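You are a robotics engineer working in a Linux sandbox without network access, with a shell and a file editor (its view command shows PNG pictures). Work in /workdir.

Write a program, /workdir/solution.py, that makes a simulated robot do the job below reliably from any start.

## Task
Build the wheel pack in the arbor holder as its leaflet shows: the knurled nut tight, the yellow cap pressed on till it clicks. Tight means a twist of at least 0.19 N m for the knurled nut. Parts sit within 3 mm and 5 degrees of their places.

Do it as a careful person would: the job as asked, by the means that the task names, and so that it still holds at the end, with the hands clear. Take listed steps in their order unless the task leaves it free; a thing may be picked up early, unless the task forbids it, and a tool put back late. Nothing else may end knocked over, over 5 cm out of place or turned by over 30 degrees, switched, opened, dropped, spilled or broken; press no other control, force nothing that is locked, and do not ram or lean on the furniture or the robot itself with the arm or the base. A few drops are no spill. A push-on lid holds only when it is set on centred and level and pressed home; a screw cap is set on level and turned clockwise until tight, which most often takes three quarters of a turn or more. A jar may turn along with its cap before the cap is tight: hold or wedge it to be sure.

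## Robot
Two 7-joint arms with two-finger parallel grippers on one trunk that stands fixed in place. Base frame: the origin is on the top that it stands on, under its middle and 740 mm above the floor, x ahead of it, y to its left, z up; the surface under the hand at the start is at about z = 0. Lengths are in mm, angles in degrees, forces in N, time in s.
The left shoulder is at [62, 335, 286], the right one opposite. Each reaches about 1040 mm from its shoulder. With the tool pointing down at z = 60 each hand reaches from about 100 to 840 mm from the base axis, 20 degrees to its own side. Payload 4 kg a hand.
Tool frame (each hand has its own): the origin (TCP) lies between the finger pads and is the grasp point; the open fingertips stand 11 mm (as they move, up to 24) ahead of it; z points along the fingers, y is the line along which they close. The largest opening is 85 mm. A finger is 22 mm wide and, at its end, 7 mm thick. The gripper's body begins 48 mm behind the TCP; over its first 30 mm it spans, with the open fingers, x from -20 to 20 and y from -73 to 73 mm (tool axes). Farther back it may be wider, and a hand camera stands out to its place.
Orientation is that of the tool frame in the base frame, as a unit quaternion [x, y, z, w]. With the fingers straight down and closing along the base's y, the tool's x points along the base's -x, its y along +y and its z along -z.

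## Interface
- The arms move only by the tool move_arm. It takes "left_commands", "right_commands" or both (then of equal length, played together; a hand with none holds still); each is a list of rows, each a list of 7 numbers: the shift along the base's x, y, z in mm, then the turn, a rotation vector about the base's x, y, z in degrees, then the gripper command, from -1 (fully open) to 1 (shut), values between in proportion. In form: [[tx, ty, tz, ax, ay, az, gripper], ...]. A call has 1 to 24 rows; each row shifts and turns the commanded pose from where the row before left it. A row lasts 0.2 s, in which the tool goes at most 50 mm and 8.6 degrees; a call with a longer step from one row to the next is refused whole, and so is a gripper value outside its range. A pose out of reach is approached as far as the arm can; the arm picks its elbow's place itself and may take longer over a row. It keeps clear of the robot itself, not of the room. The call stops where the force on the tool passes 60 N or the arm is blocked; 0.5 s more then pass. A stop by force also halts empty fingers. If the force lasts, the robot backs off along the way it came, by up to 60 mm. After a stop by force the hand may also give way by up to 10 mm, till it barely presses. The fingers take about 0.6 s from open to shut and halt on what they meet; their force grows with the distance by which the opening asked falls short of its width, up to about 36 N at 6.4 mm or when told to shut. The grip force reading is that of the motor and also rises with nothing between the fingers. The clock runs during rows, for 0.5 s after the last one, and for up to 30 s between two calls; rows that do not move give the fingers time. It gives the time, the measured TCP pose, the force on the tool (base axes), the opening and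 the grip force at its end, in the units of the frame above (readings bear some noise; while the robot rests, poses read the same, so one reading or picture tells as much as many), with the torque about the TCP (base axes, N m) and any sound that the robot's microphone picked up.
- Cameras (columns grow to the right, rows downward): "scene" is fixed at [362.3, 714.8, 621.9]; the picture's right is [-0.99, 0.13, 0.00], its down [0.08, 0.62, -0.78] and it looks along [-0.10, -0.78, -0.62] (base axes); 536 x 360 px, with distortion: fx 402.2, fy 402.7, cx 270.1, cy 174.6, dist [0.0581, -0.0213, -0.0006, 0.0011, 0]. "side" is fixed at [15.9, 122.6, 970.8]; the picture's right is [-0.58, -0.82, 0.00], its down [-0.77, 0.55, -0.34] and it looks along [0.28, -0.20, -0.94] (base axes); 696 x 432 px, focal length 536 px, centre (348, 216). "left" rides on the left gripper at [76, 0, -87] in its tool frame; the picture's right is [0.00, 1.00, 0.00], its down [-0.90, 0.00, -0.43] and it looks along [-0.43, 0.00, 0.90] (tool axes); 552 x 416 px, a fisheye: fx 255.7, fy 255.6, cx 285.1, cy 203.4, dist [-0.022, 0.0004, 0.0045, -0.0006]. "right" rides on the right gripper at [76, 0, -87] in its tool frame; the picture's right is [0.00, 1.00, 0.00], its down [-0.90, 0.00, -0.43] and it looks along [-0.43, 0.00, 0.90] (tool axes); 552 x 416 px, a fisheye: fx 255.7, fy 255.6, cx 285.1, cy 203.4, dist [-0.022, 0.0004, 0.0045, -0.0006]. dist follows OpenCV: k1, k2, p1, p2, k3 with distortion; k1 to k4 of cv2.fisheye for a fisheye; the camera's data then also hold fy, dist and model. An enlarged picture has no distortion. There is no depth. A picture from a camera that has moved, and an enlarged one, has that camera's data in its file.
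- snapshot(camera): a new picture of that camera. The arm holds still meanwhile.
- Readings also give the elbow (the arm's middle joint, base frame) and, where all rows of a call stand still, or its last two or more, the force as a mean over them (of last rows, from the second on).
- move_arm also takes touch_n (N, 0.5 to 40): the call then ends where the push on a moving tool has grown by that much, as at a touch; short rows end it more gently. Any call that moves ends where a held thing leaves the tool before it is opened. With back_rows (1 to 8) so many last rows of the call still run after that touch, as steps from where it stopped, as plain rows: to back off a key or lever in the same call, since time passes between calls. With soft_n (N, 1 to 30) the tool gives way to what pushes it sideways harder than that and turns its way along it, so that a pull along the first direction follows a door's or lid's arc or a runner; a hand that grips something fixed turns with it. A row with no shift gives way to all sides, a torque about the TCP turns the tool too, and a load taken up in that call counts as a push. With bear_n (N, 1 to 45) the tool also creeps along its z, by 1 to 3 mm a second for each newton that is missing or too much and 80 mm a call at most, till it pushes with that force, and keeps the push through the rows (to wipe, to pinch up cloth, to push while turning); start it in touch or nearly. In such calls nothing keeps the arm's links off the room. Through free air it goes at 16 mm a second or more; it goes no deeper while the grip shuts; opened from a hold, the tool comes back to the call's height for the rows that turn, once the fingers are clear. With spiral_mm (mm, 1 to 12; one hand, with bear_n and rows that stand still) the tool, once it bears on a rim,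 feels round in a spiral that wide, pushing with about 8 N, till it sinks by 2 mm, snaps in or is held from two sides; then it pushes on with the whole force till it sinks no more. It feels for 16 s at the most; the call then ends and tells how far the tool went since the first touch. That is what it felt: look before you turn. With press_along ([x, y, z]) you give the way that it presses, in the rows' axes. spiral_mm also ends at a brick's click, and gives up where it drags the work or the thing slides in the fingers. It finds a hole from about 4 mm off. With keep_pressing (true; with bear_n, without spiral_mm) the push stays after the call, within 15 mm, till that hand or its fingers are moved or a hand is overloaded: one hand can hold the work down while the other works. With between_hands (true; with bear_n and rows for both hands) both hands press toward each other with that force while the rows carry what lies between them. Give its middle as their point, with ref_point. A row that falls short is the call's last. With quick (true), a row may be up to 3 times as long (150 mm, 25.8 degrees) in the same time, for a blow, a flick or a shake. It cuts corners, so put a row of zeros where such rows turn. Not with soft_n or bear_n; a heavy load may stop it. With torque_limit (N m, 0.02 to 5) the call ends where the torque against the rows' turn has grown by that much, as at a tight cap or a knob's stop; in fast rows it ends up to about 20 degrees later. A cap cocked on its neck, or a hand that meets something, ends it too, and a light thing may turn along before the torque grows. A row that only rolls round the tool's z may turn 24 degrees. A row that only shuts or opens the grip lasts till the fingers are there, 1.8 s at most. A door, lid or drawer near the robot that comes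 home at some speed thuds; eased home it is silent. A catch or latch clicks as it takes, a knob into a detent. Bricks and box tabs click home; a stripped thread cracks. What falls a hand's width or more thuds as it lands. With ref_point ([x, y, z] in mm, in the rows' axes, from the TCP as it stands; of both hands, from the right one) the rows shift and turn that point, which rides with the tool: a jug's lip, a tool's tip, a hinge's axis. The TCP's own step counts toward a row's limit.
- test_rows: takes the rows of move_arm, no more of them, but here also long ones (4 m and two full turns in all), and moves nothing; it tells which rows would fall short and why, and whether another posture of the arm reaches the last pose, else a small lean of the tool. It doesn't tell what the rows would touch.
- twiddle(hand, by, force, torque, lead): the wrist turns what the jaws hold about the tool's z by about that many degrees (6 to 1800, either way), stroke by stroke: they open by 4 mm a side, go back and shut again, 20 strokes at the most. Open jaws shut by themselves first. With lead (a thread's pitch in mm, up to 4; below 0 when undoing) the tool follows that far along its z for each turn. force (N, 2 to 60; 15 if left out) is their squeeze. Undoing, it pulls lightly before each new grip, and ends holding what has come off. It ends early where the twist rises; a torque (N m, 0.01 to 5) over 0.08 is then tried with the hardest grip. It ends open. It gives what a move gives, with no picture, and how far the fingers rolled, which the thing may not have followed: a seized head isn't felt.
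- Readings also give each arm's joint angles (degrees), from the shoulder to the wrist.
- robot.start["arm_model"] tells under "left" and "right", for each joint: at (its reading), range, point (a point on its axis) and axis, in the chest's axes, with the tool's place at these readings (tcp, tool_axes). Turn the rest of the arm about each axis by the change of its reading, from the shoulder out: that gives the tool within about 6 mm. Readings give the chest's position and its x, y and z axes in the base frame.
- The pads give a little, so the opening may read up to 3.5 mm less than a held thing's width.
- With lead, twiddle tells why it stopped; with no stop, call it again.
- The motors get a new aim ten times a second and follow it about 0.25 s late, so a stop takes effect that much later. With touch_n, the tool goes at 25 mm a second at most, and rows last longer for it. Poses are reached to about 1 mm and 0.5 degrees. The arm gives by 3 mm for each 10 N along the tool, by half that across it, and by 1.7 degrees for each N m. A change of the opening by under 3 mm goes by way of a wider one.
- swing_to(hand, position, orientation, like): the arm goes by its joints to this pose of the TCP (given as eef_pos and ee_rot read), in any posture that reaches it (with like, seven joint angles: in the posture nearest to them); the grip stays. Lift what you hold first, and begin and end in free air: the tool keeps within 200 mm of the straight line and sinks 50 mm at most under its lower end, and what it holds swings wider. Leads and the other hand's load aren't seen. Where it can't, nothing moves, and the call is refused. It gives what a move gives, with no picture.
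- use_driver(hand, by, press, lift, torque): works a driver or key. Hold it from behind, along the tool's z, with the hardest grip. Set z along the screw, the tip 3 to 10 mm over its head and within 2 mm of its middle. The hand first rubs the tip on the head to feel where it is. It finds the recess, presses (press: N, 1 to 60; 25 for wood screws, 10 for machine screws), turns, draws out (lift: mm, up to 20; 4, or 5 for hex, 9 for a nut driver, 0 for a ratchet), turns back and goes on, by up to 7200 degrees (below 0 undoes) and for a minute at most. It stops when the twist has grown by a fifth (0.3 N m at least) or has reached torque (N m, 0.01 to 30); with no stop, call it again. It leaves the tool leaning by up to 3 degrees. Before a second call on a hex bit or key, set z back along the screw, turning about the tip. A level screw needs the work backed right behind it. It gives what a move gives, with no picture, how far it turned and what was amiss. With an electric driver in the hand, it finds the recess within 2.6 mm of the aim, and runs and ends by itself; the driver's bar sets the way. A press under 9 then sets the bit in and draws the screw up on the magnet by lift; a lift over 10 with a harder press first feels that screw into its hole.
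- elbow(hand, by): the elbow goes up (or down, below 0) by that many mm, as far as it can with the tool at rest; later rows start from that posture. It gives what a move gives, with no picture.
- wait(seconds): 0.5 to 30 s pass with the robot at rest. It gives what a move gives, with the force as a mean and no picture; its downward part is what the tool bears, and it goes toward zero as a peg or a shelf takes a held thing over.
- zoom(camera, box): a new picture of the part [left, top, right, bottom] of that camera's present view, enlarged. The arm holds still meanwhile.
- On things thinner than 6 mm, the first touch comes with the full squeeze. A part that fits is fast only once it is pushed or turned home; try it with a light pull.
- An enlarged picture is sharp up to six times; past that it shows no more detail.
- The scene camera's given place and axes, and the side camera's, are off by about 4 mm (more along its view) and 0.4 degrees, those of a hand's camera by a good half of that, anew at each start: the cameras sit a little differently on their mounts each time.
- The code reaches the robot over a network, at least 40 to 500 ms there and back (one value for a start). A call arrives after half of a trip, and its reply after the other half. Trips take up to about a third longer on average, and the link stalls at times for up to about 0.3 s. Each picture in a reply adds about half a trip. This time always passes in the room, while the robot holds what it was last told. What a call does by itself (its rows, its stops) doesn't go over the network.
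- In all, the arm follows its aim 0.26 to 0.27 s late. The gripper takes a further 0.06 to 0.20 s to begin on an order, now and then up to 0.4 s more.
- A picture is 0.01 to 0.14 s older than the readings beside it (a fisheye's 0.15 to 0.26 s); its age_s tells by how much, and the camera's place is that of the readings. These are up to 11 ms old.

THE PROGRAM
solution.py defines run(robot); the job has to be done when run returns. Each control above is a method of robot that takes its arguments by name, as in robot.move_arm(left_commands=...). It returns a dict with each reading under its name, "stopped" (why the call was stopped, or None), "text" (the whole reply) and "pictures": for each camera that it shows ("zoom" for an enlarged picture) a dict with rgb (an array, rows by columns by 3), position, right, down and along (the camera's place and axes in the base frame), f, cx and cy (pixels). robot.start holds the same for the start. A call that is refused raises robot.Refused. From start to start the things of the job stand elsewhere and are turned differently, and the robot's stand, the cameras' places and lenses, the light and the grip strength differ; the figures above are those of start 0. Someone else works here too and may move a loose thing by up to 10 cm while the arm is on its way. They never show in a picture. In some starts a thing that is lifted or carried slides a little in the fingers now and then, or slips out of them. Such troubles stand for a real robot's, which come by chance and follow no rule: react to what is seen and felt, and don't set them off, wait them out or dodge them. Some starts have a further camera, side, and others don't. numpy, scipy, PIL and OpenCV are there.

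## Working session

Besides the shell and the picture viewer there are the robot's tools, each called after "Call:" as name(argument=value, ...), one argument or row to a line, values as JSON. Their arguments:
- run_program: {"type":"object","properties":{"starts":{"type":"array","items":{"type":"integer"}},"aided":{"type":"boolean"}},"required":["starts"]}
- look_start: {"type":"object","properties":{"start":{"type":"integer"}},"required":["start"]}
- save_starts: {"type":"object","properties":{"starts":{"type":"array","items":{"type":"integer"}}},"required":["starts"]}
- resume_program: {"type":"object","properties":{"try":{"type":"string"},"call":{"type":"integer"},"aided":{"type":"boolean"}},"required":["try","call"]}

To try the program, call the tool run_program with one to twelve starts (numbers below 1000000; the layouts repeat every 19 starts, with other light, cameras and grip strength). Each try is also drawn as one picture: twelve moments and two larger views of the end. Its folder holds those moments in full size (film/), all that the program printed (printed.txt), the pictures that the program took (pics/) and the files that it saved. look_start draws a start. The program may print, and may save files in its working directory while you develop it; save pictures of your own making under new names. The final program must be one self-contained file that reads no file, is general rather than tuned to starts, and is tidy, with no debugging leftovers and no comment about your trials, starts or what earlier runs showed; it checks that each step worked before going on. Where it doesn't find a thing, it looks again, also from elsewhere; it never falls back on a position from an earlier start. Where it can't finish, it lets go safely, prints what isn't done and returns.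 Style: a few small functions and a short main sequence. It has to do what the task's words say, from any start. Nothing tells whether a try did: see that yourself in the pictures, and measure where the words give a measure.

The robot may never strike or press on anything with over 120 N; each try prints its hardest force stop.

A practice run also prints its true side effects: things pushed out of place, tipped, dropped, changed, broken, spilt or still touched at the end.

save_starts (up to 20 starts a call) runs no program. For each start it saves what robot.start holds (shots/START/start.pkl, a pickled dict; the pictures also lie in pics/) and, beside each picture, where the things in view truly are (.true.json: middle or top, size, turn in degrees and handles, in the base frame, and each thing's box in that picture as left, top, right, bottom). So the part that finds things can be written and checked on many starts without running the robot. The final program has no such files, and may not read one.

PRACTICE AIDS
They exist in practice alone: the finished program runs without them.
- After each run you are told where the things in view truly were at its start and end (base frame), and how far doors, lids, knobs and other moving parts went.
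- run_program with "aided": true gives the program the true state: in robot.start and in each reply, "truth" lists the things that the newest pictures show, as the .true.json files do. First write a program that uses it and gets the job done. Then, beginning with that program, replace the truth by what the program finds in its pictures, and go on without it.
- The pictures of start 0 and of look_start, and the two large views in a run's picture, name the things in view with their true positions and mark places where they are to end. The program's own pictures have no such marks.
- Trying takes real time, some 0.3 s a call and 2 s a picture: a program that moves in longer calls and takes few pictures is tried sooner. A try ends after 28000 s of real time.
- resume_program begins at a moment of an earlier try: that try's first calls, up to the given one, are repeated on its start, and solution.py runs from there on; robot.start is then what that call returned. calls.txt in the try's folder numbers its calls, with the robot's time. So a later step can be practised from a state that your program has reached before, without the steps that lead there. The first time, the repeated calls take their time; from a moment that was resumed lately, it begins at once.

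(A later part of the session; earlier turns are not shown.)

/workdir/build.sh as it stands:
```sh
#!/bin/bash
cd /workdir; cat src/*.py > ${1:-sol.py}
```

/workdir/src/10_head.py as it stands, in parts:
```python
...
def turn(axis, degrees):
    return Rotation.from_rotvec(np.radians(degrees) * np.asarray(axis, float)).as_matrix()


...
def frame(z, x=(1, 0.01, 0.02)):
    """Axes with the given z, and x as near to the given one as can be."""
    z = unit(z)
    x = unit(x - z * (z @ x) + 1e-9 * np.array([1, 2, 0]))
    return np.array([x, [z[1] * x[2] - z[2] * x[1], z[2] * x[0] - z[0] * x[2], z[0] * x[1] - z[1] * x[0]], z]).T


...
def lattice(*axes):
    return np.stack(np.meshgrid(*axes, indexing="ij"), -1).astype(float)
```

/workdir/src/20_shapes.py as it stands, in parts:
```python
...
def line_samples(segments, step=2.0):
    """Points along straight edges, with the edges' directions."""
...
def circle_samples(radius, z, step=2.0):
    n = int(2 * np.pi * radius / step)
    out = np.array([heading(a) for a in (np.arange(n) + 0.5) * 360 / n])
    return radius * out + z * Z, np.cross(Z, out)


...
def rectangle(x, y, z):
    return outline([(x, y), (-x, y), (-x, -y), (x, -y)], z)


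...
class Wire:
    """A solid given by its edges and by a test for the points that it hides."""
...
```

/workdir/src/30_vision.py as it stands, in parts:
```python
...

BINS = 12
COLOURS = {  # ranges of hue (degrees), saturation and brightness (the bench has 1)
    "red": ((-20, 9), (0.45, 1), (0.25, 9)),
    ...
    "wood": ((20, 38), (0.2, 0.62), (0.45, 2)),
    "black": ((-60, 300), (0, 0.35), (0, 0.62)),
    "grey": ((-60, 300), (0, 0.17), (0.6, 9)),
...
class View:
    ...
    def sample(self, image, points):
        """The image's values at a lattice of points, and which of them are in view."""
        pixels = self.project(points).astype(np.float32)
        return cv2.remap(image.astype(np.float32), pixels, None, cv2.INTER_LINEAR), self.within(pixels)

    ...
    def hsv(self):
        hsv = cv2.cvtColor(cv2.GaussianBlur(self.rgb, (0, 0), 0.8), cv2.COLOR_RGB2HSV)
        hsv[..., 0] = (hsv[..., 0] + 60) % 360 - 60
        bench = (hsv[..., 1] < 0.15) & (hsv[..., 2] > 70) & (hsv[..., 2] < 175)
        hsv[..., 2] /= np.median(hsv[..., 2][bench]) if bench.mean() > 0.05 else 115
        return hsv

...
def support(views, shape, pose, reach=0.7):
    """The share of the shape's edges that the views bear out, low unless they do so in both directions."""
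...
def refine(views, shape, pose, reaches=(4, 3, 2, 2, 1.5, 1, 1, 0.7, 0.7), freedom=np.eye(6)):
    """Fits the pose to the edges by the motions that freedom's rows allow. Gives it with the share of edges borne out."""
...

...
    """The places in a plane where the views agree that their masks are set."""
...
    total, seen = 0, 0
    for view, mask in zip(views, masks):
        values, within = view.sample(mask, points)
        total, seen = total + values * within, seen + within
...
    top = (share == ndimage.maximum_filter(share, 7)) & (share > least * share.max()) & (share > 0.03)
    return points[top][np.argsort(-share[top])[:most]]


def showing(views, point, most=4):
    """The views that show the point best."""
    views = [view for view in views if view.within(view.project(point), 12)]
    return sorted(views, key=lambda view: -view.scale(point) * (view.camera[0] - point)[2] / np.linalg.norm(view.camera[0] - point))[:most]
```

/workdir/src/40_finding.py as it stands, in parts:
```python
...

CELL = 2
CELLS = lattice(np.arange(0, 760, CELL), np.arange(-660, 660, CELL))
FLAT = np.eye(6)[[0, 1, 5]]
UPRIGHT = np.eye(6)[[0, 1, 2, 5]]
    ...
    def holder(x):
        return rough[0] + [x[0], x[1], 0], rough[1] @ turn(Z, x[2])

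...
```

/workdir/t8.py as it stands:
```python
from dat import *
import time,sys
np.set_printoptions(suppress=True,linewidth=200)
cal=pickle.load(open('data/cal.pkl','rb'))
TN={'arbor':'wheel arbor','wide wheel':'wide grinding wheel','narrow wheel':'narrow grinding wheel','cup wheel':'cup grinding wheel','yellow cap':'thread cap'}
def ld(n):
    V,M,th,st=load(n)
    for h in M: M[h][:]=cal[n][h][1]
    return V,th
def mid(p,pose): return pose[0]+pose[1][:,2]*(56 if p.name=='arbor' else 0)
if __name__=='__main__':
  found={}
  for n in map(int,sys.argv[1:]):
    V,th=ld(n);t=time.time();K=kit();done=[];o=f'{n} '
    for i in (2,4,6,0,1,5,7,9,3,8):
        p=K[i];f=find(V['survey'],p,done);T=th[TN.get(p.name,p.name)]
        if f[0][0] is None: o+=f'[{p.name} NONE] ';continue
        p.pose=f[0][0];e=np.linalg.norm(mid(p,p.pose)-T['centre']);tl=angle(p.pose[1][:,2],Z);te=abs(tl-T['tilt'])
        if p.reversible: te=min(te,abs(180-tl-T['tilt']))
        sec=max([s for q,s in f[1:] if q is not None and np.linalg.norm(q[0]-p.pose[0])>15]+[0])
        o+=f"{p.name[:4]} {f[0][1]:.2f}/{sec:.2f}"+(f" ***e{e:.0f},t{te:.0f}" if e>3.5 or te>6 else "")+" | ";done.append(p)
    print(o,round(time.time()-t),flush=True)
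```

View /tmp/a.png

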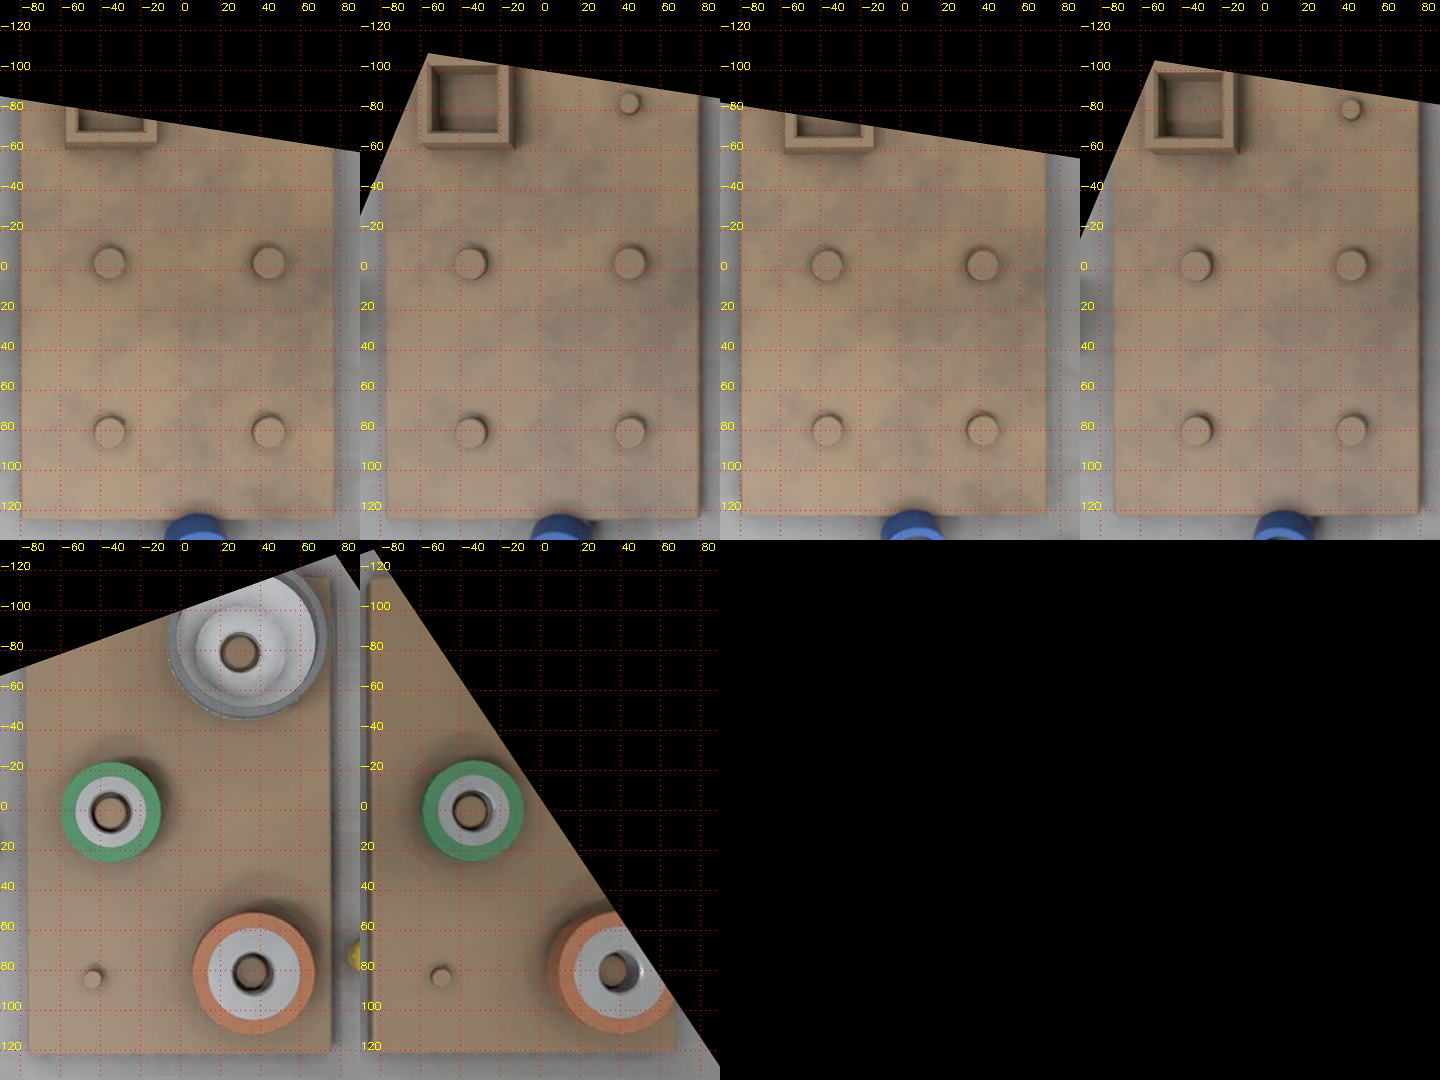

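```bash
cd /workdir
python3 - <<'E'
s=open('/workdir/src/10_head.py').read()
s=s.replace("    return Rotation.from_rotvec(np.radians(degrees) * np.asarray(axis, float)).as_matrix()","    return cv2.Rodrigues(np.radians(degrees) * np.asarray(axis, float))[0]")
open('/workdir/src/10_head.py','w').write(s)
s=open('/workdir/src/30_vision.py').read()
s=s.replace('''    "black": (''','''    "beige": ((40, 70), (0.13, 0.4), (0.6, 2)),
    "black": (''')
s=s.replace('''def peaks(views, masks, height, radius, most, least=0.15):
    """The places in a plane where the views agree that their masks are set."""
    points = np.dstack([CELLS, np.full(CELLS.shape[:2], height)])
    total, seen = 0, 0
    for view, mask in zip(views, masks):
        values, within = view.sample(mask, points)
        total, seen = total + values * within, seen + within
    share = ndimage.gaussian_filter(total / np.maximum(seen, min(1.5, len(views))), 0.6 * radius / CELL)
    top = (share == ndimage.maximum_filter(share, 7)) & (share > least * share.max()) & (share > 0.03)
    return points[top][np.argsort(-share[top])[:most]]
''','''def mosaic(views, images, points):
    """The mean of the views' images at a lattice of points."""
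    total, seen = 0, 0
    for view, image in zip(views, images):
        values, within = view.sample(image, points)
        total, seen = total + values * within, seen + within
    return total / np.maximum(seen, 1)


def peaks(views, masks, height, radius, most):
    """The places at that height where the views agree best that their masks are set."""
    points = CELLS + height * Z
    share = ndimage.gaussian_filter(mosaic(views, masks, points), 0.6 * radius / CELL)
    top = (share == ndimage.maximum_filter(share, 7)) & (share > 0.03)
    return points[top][np.argsort(-share[top])[:most]]
''').replace("BINS = 12\n","BINS, CELL = 12, 2\nCELLS = lattice(np.arange(-80, 760, CELL), np.arange(-700, 760, CELL), [0])[:, :, 0]\n")
open('/workdir/src/30_vision.py','w').write(s)
s=open('/workdir/src/40_finding.py').read()
s=s.replace('''CELL = 2
CELLS = lattice(np.arange(0, 760, CELL), np.arange(-660, 660, CELL))
''','')
open('/workdir/src/40_finding.py','w').write(s)
E
cat > src/45_bench.py <<'E'
# ---------------------------------------------------------------- what stands in the way

BOARD_BUMPS = (  # pegs, socket and pedestals of the two boards: x, y, half width, height
    [(-35, 3, 8, 17), (45, 3, 8, 17), (-35, -81, 8, 17), (45, -81, 8, 17), (45, 83, 5, 17), (-35, 83, 22, 26)],
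    [(-35, 0, 10, 29), (35, -81, 10, 29), (30, 79, 10, 29), (-45, -83, 5, 17)])


def cell_of(points):
    index = np.clip((points[..., :2] - CELLS[0, 0, :2]) / CELL + 0.5, 0, np.array(CELLS.shape[:2]) - 1).astype(int)
    return index[..., 0], index[..., 1]


def block(pose, x, y, half, height):
    """The heights of an upright block that stands at (x, y) in the pose's frame."""
    return height * (np.abs(((CELLS - pose[0]) @ pose[1])[..., :2] - (x, y)) <= half).all(-1)


def rectangles(views, colour):
    """Poses and half sizes of the boards of that colour."""
    mask = np.uint8(mosaic(views, [view.mask(colour) for view in views], CELLS + BOARD * Z) > 0.5)
    mask = cv2.morphologyEx(cv2.morphologyEx(mask, cv2.MORPH_OPEN, np.ones((5, 5))), cv2.MORPH_CLOSE, np.ones((17, 17)))
    for contour in cv2.findContours(mask, cv2.RETR_EXTERNAL, cv2.CHAIN_APPROX_NONE)[0]:
        if cv2.contourArea(contour) > 9000 / CELL ** 2:
            middle, size, yaw = cv2.minAreaRect(np.float32(CELLS[contour[:, 0, 1], contour[:, 0, 0], :2]))
            yield (np.r_[middle, 0], turn(Z, yaw + 90 * (size[0] > size[1]))), np.sort(size) / 2 + 1


def board_heights(views, pose):
    """Tells the two wooden boards, and which way round they lie, by their pegs."""
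    def shape(bumps):
        tops = [(np.array([x, y, 0]), line_samples(rectangle(r, r, z)) if r > 20 else circle_samples(r, z)) for x, y, r, z in bumps]
        return Wire([(at + p, t) for at, (p, t) in tops], lambda p: p[..., 2] < 0)

    rim = Wire([line_samples(rectangle(79.5, 124.5, BOARD), 4)], lambda p: p[..., 2] < 0)
    near = showing(views, pose[0], 6)
    centre, axes = refine(near, rim, pose, reaches=(8, 6, 4, 3, 2, 2), freedom=FLAT)[0]
    choices = [(bumps, (centre, axes @ turn(Z, yaw))) for bumps in BOARD_BUMPS for yaw in (0, 180)]
    scores=[support(near, shape(choice[0]), choice[1], 2.5) for choice in choices];print(np.round(scores,2),centre.round(1),pose[0].round(1))
    bumps, pose = max(choices, key=lambda choice: support(near, shape(choice[0]), choice[1], 2.5))
    return np.max([block(pose, 0, 0, (80, 125), BOARD)] + [block(pose, x, y, r + 1, z) for x, y, r, z in bumps], 0)


def kit_heights(views, pose, half):
    """The neighbouring job's board: what stands on it is carved out by where the views see past it."""
    heights = block(pose, 0, 0, half, BOARD)
    board, bench = [view.mask("beige") for view in views], [view.mask("beige") | view.mask("grey") for view in views]
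    cells = CELLS[heights > 0][None]
    solid, top = True, BOARD
    for z in range(18, 130, 4):
        solid = solid & (mosaic(views, board if z < 40 else bench, cells + z * Z)[0] < 0.15)
        top = np.where(solid, z + 4, top)
    heights[heights > 0] = top
    return heights


def leaflet_heights(views, holder):
    """The leaflets lean back from their lower edges, which show as long steps from bench to white paper."""
    light = mosaic(views, [view.hsv[..., 2] * (1 - view.hsv[..., 1]) for view in views], CELLS + 2 * Z)
    ahead, behind = (np.roll(ndimage.median_filter(light, (3, 9)), shift, 0) for shift in (-2, 3))
    paper = np.roll(ndimage.percentile_filter(light, 60, (25, 9)), -14, 0) > 1.25 * behind
    edge = (ahead > 1.35 * behind) & (behind > 0.3) & paper & (CELLS[..., 0] > holder[0][0] + 120)
    edge = ndimage.binary_closing(ndimage.binary_opening(ndimage.binary_dilation(edge, np.ones((3, 1))), np.ones((1, 25))), np.ones((1, 41)))
    return np.minimum(np.cumsum(np.cumsum(edge, 0) > 0, 0) * CELL * 1.45, 270)


def fixed_heights(holder):
    """The holder, the robot's trunk and the arms' feet."""
    base = (0 * Z, np.eye(3))
    return np.max([block(holder, 0, 0, PLATE, BOARD), block(holder, 0, 0, BLOCK + 1, SOCKET_TOP), block(base, 0, 0, 50, 120),
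                   block(base, 0, 0, (88, 28), 120), block(base, -60, 0, (85, 30), 2000)]
                  + [block(holder, x, y, 6, 15) for x, y, _ in SCREWS]
                  + [340 * (np.linalg.norm(CELLS - (60, y, 0), axis=-1) < 60) for y in (-330, 330)], 0)


def bench_heights(views, holder):
    return np.max([fixed_heights(holder), leaflet_heights(views, holder)]
                  + [board_heights(views, pose) for pose, _ in rectangles(views, "wood")]
                  + [kit_heights(views, pose, half) for pose, half in rectangles(views, "beige")], 0).astype(np.float32)


E
./build.sh; cat > t14.py <<'E'
from t8 import *
def cm(H,top=150): return cv2.applyColorMap(np.uint8(np.clip(np.sqrt(np.maximum(H,0)/top),0,1)*255),cv2.COLORMAP_TURBO)[...,::-1]
out=[]
for n in map(int,sys.argv[1:]):
    V,th=ld(n);vs=V['survey'];t=time.time();print(n,[th[k]['centre'] for k in th if 'board' in k])
    H=bench_heights(vs,cal[n]['left'][0]);print(time.time()-t)
    m=np.dstack([mosaic(vs,[v.rgb[...,k] for v in vs],CELLS+12*Z) for k in range(3)])
    out.append(np.uint8(np.clip(.6*m+.5*cm(H)*(H>0)[...,None],0,255))[70:370][::-1,::-1][:,60:-60])
put(out,3)
E
python3 t14.py 19 21 22 23 25 26 27 29 30 32 35 37
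```

```text
19 [[336.0, 245.0, 13.0], [285.0, -144.0, 15.0]]
[0.03 0.57 0.15 0.03] [337.2 245.9   0. ] [337.5 245.3   0. ]
[0.12 0.04 0.01 0.66] [ 285.7 -142.9    0. ] [ 285.7 -143.3    0. ]
2.263524055480957
21 [[366.0, -243.0, 15.0], [279.0, 190.0, 13.0]]
[0.16 0.05 0.01 0.7 ] [ 366.7 -242.2    0. ] [ 366.7 -241.7    0. ]
[0.04 0.47 0.19 0.03] [279.5 191.    0. ] [280.1 190.7   0. ]
2.05146861076355
22 [[277.0, -232.0, 15.0], [324.0, 141.0, 13.0]]
[0.05 0.59 0.17 0.05] [324.2 141.5   0. ] [324.4 141.2   0. ]
[0.16 0.03 0.01 0.69] [ 277.2 -231.6    0. ] [ 277.5 -231.     0. ]
1.9265923500061035
23 [[384.0, -179.0, 15.0], [343.0, 195.0, 13.0]]
[0.16 0.05 0.01 0.71] [ 384.7 -179.4    0. ] [ 384. -180.    0.]
[0.02 0.6  0.19 0.04] [343.1 194.6   0. ] [343.1 194.2   0. ]
1.976074457168579
25 [[370.0, -300.0, 15.0], [376.0, 86.0, 13.0]]
[0.03 0.62 0.21 0.06] [374.7  86.7   0. ] [374.8  86.3   0. ]
[0.19 0.07 0.01 0.67] [ 369.7 -300.     0. ] [ 370. -299.    0.]
1.8712942600250244
26 [[386.0, 189.0, 13.0], [276.0, -184.0, 15.0]]
[0.03 0.58 0.16 0.07] [384.5 189.9   0. ] [384.4 189.2   0. ]
[0.17 0.04 0.01 0.74] [ 275.9 -184.7    0. ] [ 276.2 -183.7    0. ]
2.1569666862487793
27 [[329.0, -133.0, 15.0], [370.0, 280.0, 13.0]]
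[0.03 0.63 0.17 0.05] [370.  278.3   0. ] [370. 278.   0.]
[0.16 0.05 0.01 0.71] [ 330.4 -134.     0. ] [ 330.3 -134.     0. ]
2.559718132019043
29 [[325.0, 244.0, 13.0], [320.0, -100.0, 15.0]]
[0.03 0.54 0.15 0.04] [324.3 243.5   0. ] [324.3 243.    0. ]
[0.16 0.05 0.01 0.64] [ 320.5 -100.4    0. ] [ 320. -100.    0.]
2.592824697494507
30 [[348.0, 180.0, 13.0], [273.0, -228.0, 15.0]]
[0.03 0.57 0.17 0.04] [346.2 178.8   0. ] [347. 178.   0.]
[0.18 0.05 0.02 0.71] [ 272.5 -229.2    0. ] [ 272.5 -228.9    0. ]
2.00679349899292
32 [[325.0, -232.0, 15.0], [291.0, 207.0, 13.0]]
[0.18 0.06 0.01 0.71] [ 325.5 -231.5    0. ] [ 325.5 -231.3    0. ]
[0.04 0.54 0.16 0.02] [290.7 207.2   0. ] [291. 207.   0.]
1.9608991146087646
35 [[300.0, -111.0, 15.0], [332.0, 285.0, 13.0]]
[0.04 0.6  0.19 0.03] [330.3 283.9   0. ] [330.9 283.5   0. ]
[0.16 0.05 0.02 0.71] [ 299.4 -111.8    0. ] [ 299.6 -111.5    0. ]
2.0298373699188232
37 [[370.0, 180.0, 13.0], [381.0, -212.0, 15.0]]
[0.19 0.07 0.01 0.68] [ 380.8 -211.7    0. ] [ 380.7 -211.6    0. ]
[0.02 0.59 0.17 0.07] [368.9 181.    0. ] [369. 180.   0.]
1.88313889503479
```

View /tmp/a.png

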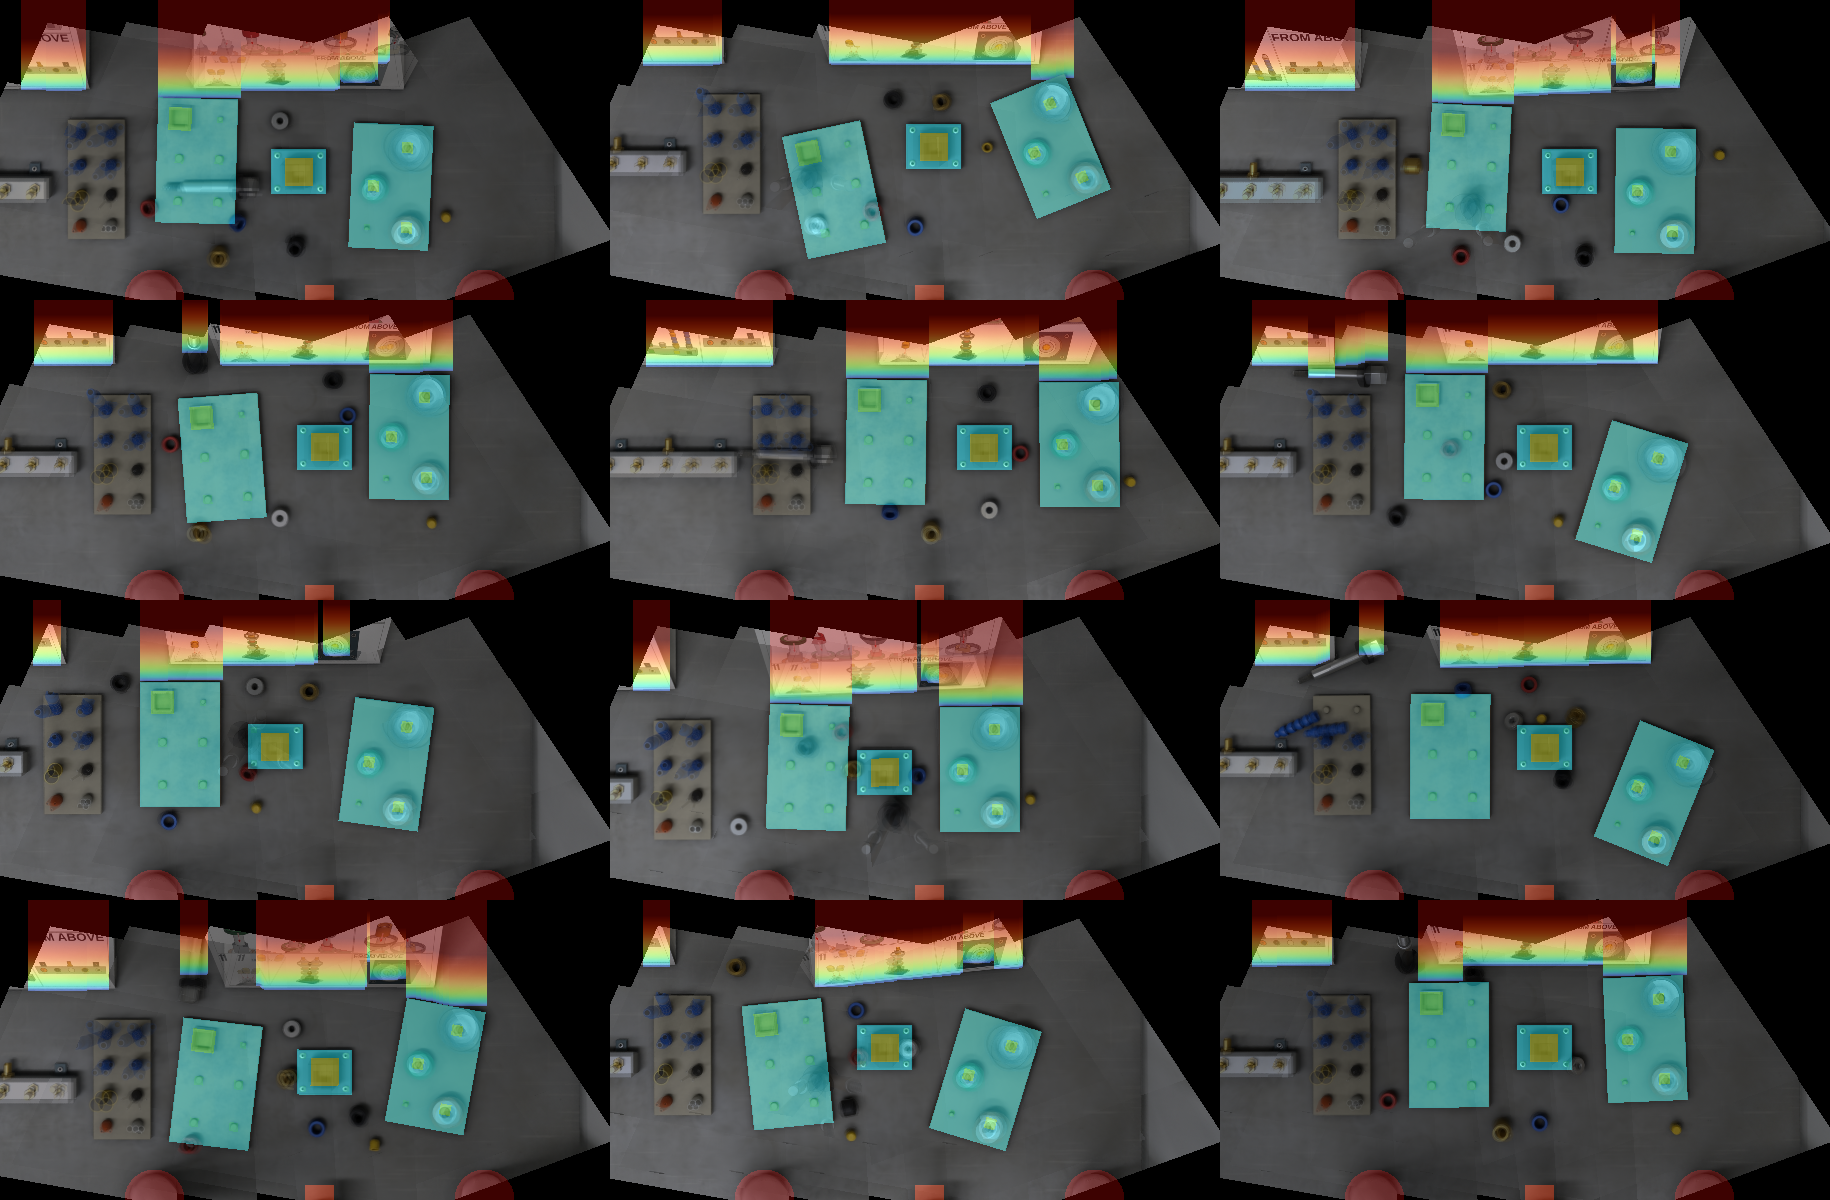

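```bash
cd /workdir && ls && cat src/10_head.py src/20_shapes.py
```

```text
__pycache__
build.sh
collect.py
dat.py
data
exp0.py
last.sh
lib0.py
mont.py
ortho.py
pics
rect.py
runs
shots
sol.py
solution.py
src
start0
t1.py
t10.py
t11.py
t12.py
t13.py
t14.py
t2.py
t3.py
t4.py
t5.py
t6.py
t7.py
t8.py
t9.py
tr.py
"""Builds the wheel pack: arbor into its holder, spacers and wheels onto it, nut tight, cap pressed on.

Lengths are in mm and angles in degrees. A pose is a pair (point, 3 x 3 matrix of axes) in the base frame.
"""
from dataclasses import dataclass
from functools import cached_property, lru_cache

import cv2
import numpy as np
from scipy import ndimage
from scipy.optimize import least_squares
from scipy.spatial.transform import Rotation

X, Y, Z = np.eye(3)


class Failed(Exception):
    """A step did not work."""


# ---------------------------------------------------------------- geometry

def unit(v):
    return np.asarray(v, float) / np.linalg.norm(v, axis=-1, keepdims=True)


def turn(axis, degrees):
    return cv2.Rodrigues(np.radians(degrees) * np.asarray(axis, float))[0]


def turn_vector(matrix):
    return Rotation.from_matrix(matrix).as_rotvec(degrees=True)


def angle(a, b):
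    return np.degrees(np.arccos(np.clip(unit(a) @ unit(b), -1, 1)))


def heading(degrees):
    return np.array([np.cos(np.radians(degrees)), np.sin(np.radians(degrees)), 0])


def frame(z, x=(1, 0.01, 0.02)):
    """Axes with the given z, and x as near to the given one as can be."""
    z = unit(z)
    x = unit(x - z * (z @ x) + 1e-9 * np.array([1, 2, 0]))
    return np.array([x, [z[1] * x[2] - z[2] * x[1], z[2] * x[0] - z[0] * x[2], z[0] * x[1] - z[1] * x[0]], z]).T


def placed(pose, points):
    return pose[0] + points @ pose[1].T


def lattice(*axes):
    return np.stack(np.meshgrid(*axes, indexing="ij"), -1).astype(float)


# ---------------------------------------------------------------- the parts' shapes

def line_samples(segments, step=2.0):
    """Points along straight edges, with the edges' directions."""
    points, tangents = [], []
    for a, b in np.asarray(segments, float):
        n = max(1, int(np.linalg.norm(b - a) / step))
        points.append(a + np.outer((np.arange(n) + 0.5) / n, b - a))
        tangents.append(np.tile(unit(b - a), (n, 1)))
    return np.vstack(points), np.vstack(tangents)


def circle_samples(radius, z, step=2.0):
    n = int(2 * np.pi * radius / step)
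    out = np.array([heading(a) for a in (np.arange(n) + 0.5) * 360 / n])
    return radius * out + z * Z, np.cross(Z, out)


def joined(samples):
    return tuple(np.vstack(column) for column in zip(*samples))


def outline(corners, z):
    corners = [(x, y, z) for x, y in corners]
    return list(zip(corners, corners[1:] + corners[:1]))


def rectangle(x, y, z):
    return outline([(x, y), (-x, y), (-x, -y), (x, -y)], z)


def unhidden(points, eye, inside):
    """Which of the points the eye sees past the solid that inside() describes."""
    steps = np.arange(1.5, 60, 2.5)[:, None, None]
    return ~inside(points + steps * unit(eye - points)).any(0)


class Turned:
    """A solid of revolution about z, given by the corners (radius, z) of its section."""

    def __init__(self, section, marks=(), plain=()):
        self.section = np.array(section, float)
        self.radius, self.low, self.high = self.section[:, 0].max(), self.section[:, 1].min(), self.section[:, 1].max()
        corners = [c for c in section if c not in plain]
        self.circles = joined([circle_samples(r, z) for r, z in corners + list(marks) if r > 0])
        self.sides = [(a, b) for a, b in zip(section, section[1:] + section[:1])
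                      if abs(a[1] - b[1]) > 3 and a[0] > 0 and a in corners and b in corners]
        self.solid = np.zeros((int(4 * (self.high - self.low)) + 9, int(4 * self.radius) + 9), np.uint8)
        cv2.fillPoly(self.solid, [np.int32(np.round(4 * (self.section - [0, self.low - 1])))], 1)
        self.solid = cv2.erode(self.solid, np.ones((3, 3)))

    def inside(self, p):
        row = np.clip(4 * (p[..., 2] - self.low + 1) + 0.5, 0, self.solid.shape[0] - 1)
        column = np.minimum(4 * np.hypot(p[..., 0], p[..., 1]) + 0.5, self.solid.shape[1] - 1)
        return self.solid[row.astype(int), column.astype(int)] > 0

    @lru_cache(maxsize=20000)
    def seen_from(self, polar, distance):
        """The creases and outlines that show to an eye in the xz plane."""
        eye = distance * turn(Y, polar)[:, 2]
        samples = [self.circles]
        for (r0, z0), (r1, z1) in self.sides:
            cosine = (r0 + (eye[2] - z0) * (r1 - r0) / (z1 - z0)) / max(eye[0], 1e-6)
            if abs(cosine) < 1:
                for sign in (1, -1):
                    out = heading(sign * np.degrees(np.arccos(cosine)))
                    samples.append(line_samples([(r0 * out + z0 * Z, r1 * out + z1 * Z)], 1.5))
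        points, tangents = joined(samples)
        shown = unhidden(points, eye, self.inside)
        return points[shown], tangents[shown]

    def edges(self, pose, eye):
        centre, axis = pose[0], pose[1][:, 2]
        axes, distance = frame(axis, eye - centre), np.linalg.norm(eye - centre)
        points, tangents = self.seen_from(2 * round(angle(axis, eye - centre) / 2), 1.1 ** round(np.log(distance) / 0.0953))
        return centre + points @ axes.T, tangents @ axes.T

    def depth(self, axis):
        """How far the lowest point lies under the origin."""
        return (self.section[:, 0] * np.hypot(axis[0], axis[1]) - self.section[:, 1] * axis[2]).max()

    @cached_property
    def skin(self):
        """Points all over the surface."""
        ends = np.c_[self.section[:, 0], 0 * self.section[:, 0], self.section[:, 1]]
        section = np.vstack([ends, line_samples(list(zip(ends, np.roll(ends, -1, 0))))[0]])
        return np.vstack([circle_samples(r, z, 1.5)[0] for r, _, z in section if r > 1])


class Wire:
    """A solid given by its edges and by a test for the points that it hides."""

    def __init__(self, samples, inside):
        (self.points, self.tangents), self.inside = joined(samples), inside

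    def edges(self, pose, eye):
        centre, axes = pose
        shown = unhidden(self.points, (eye - centre) @ axes, self.inside)
        return centre + self.points[shown] @ axes.T, self.tangents[shown] @ axes.T


def ring(radius, height, bore=10.25, bevel=0.6, hub=None):
    h = height / 2
    upper = [(bore, h - 1), (bore + 1, h)] + ([(radius - bevel, h), (radius, h - bevel)] if bevel else [(radius, h)])
    return Turned(upper + [(r, -z) for r, z in upper[::-1]], marks=[(hub, h), (hub, -h)] if hub else [])


def in_foot(p):
    x, y = np.abs(p[..., 0]), np.abs(p[..., 1])
    return ((np.maximum(x, y) < 14.6) & (x + y < 25.6) & (np.abs(p[..., 2] + 21) < 14.6)) | ARBOR.inside(p)


def in_holder(p):
    out = np.abs(p[..., :2]).max(-1)
    return (out > 16.9) & (out < BLOCK - 0.4) & (p[..., 2] < SOCKET_TOP - 0.4)


# The arbor's origin is the middle of its flange, the holder's lies on the bench, the others' is their middle.
FOOT_END, FLANGE, SHOULDER, TIP = -36.0, 6.0, 115.0, 148.0
PLATE, BLOCK, SOCKET_TOP, BOARD, PEDESTAL = (45, 55), 27.0, 52.0, 12.0, 24.0
ARBOR = Turned([(0, -36), (14.5, -36), (14.5, -6), (23.5, -6), (24, -5.5), (24, 5.5), (23.5, 6), (9.9, 6), (9.9, 114),
                (8.9, 115), (5.8, 115), (5.8, 146.5), (4.5, 148), (0, 148)], plain=[(14.5, -36), (14.5, -6)])
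OCTAGON = [(15, 11), (11, 15), (-11, 15), (-15, 11), (-15, -11), (-11, -15), (11, -15), (15, -11)]
FOOT = Wire([line_samples(outline(OCTAGON, -36) + [((x, y, -35), (x, y, -7)) for x, y in OCTAGON])], in_foot)
SCREWS = [np.array([x, y, 0]) for x in (-33, 33) for y in (-43, 43)]
HOLDER = Wire([line_samples(rectangle(r, r, SOCKET_TOP - z)) for r, z in ((BLOCK, 0), (16.85, 0), (15.35, 1.5))]
              + [(at + p, t) for at in SCREWS for p, t in (circle_samples(5.85, 14.5, 1.5), circle_samples(3.05, 14.9, 1.5))],
              in_holder)
CUP = Turned([(10.25, -13), (10.25, -9), (11.25, -8), (22, -8), (33.5, 8), (33, 14), (37.5, 14), (37.5, 7), (25, -14), (11.25, -14)])
CAP = Turned([(0, 9), (6.5, 9), (9.5, 5.2), (9.5, -9), (7.2, -9), (6.2, -8), (6.2, 4), (0, 4)], marks=[(9.5, 1.8)])


@dataclass(eq=False)
class Part:
    name: str
    shape: Turned
    colour: str
    reversible: bool = True
    pose: tuple = None

    def covers(self, point):
        return np.linalg.norm((placed(self.pose, self.shape.skin[::9]) - point)[:, :2], axis=1).min() < 4


def kit():
    """The parts in the leaflet's order."""
    return [Part("arbor", ARBOR, "black", reversible=False),
            Part("blue spacer", ring(16, 15), "blue"),
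            Part("wide wheel", ring(30, 12, hub=22.5), "orange"),
            Part("black spacer", ring(16, 24), "black"),
            Part("narrow wheel", ring(25, 8, hub=17.5), "green"),
            Part("red spacer", ring(16, 18), "red"),
            Part("cup wheel", CUP, "grey", reversible=False),
            Part("brass bush", ring(16, 28), "brass"),
            Part("knurled nut", ring(17, 16, bore=6.1), "grey"),
            Part("yellow cap", CAP, "yellow", reversible=False)]
```

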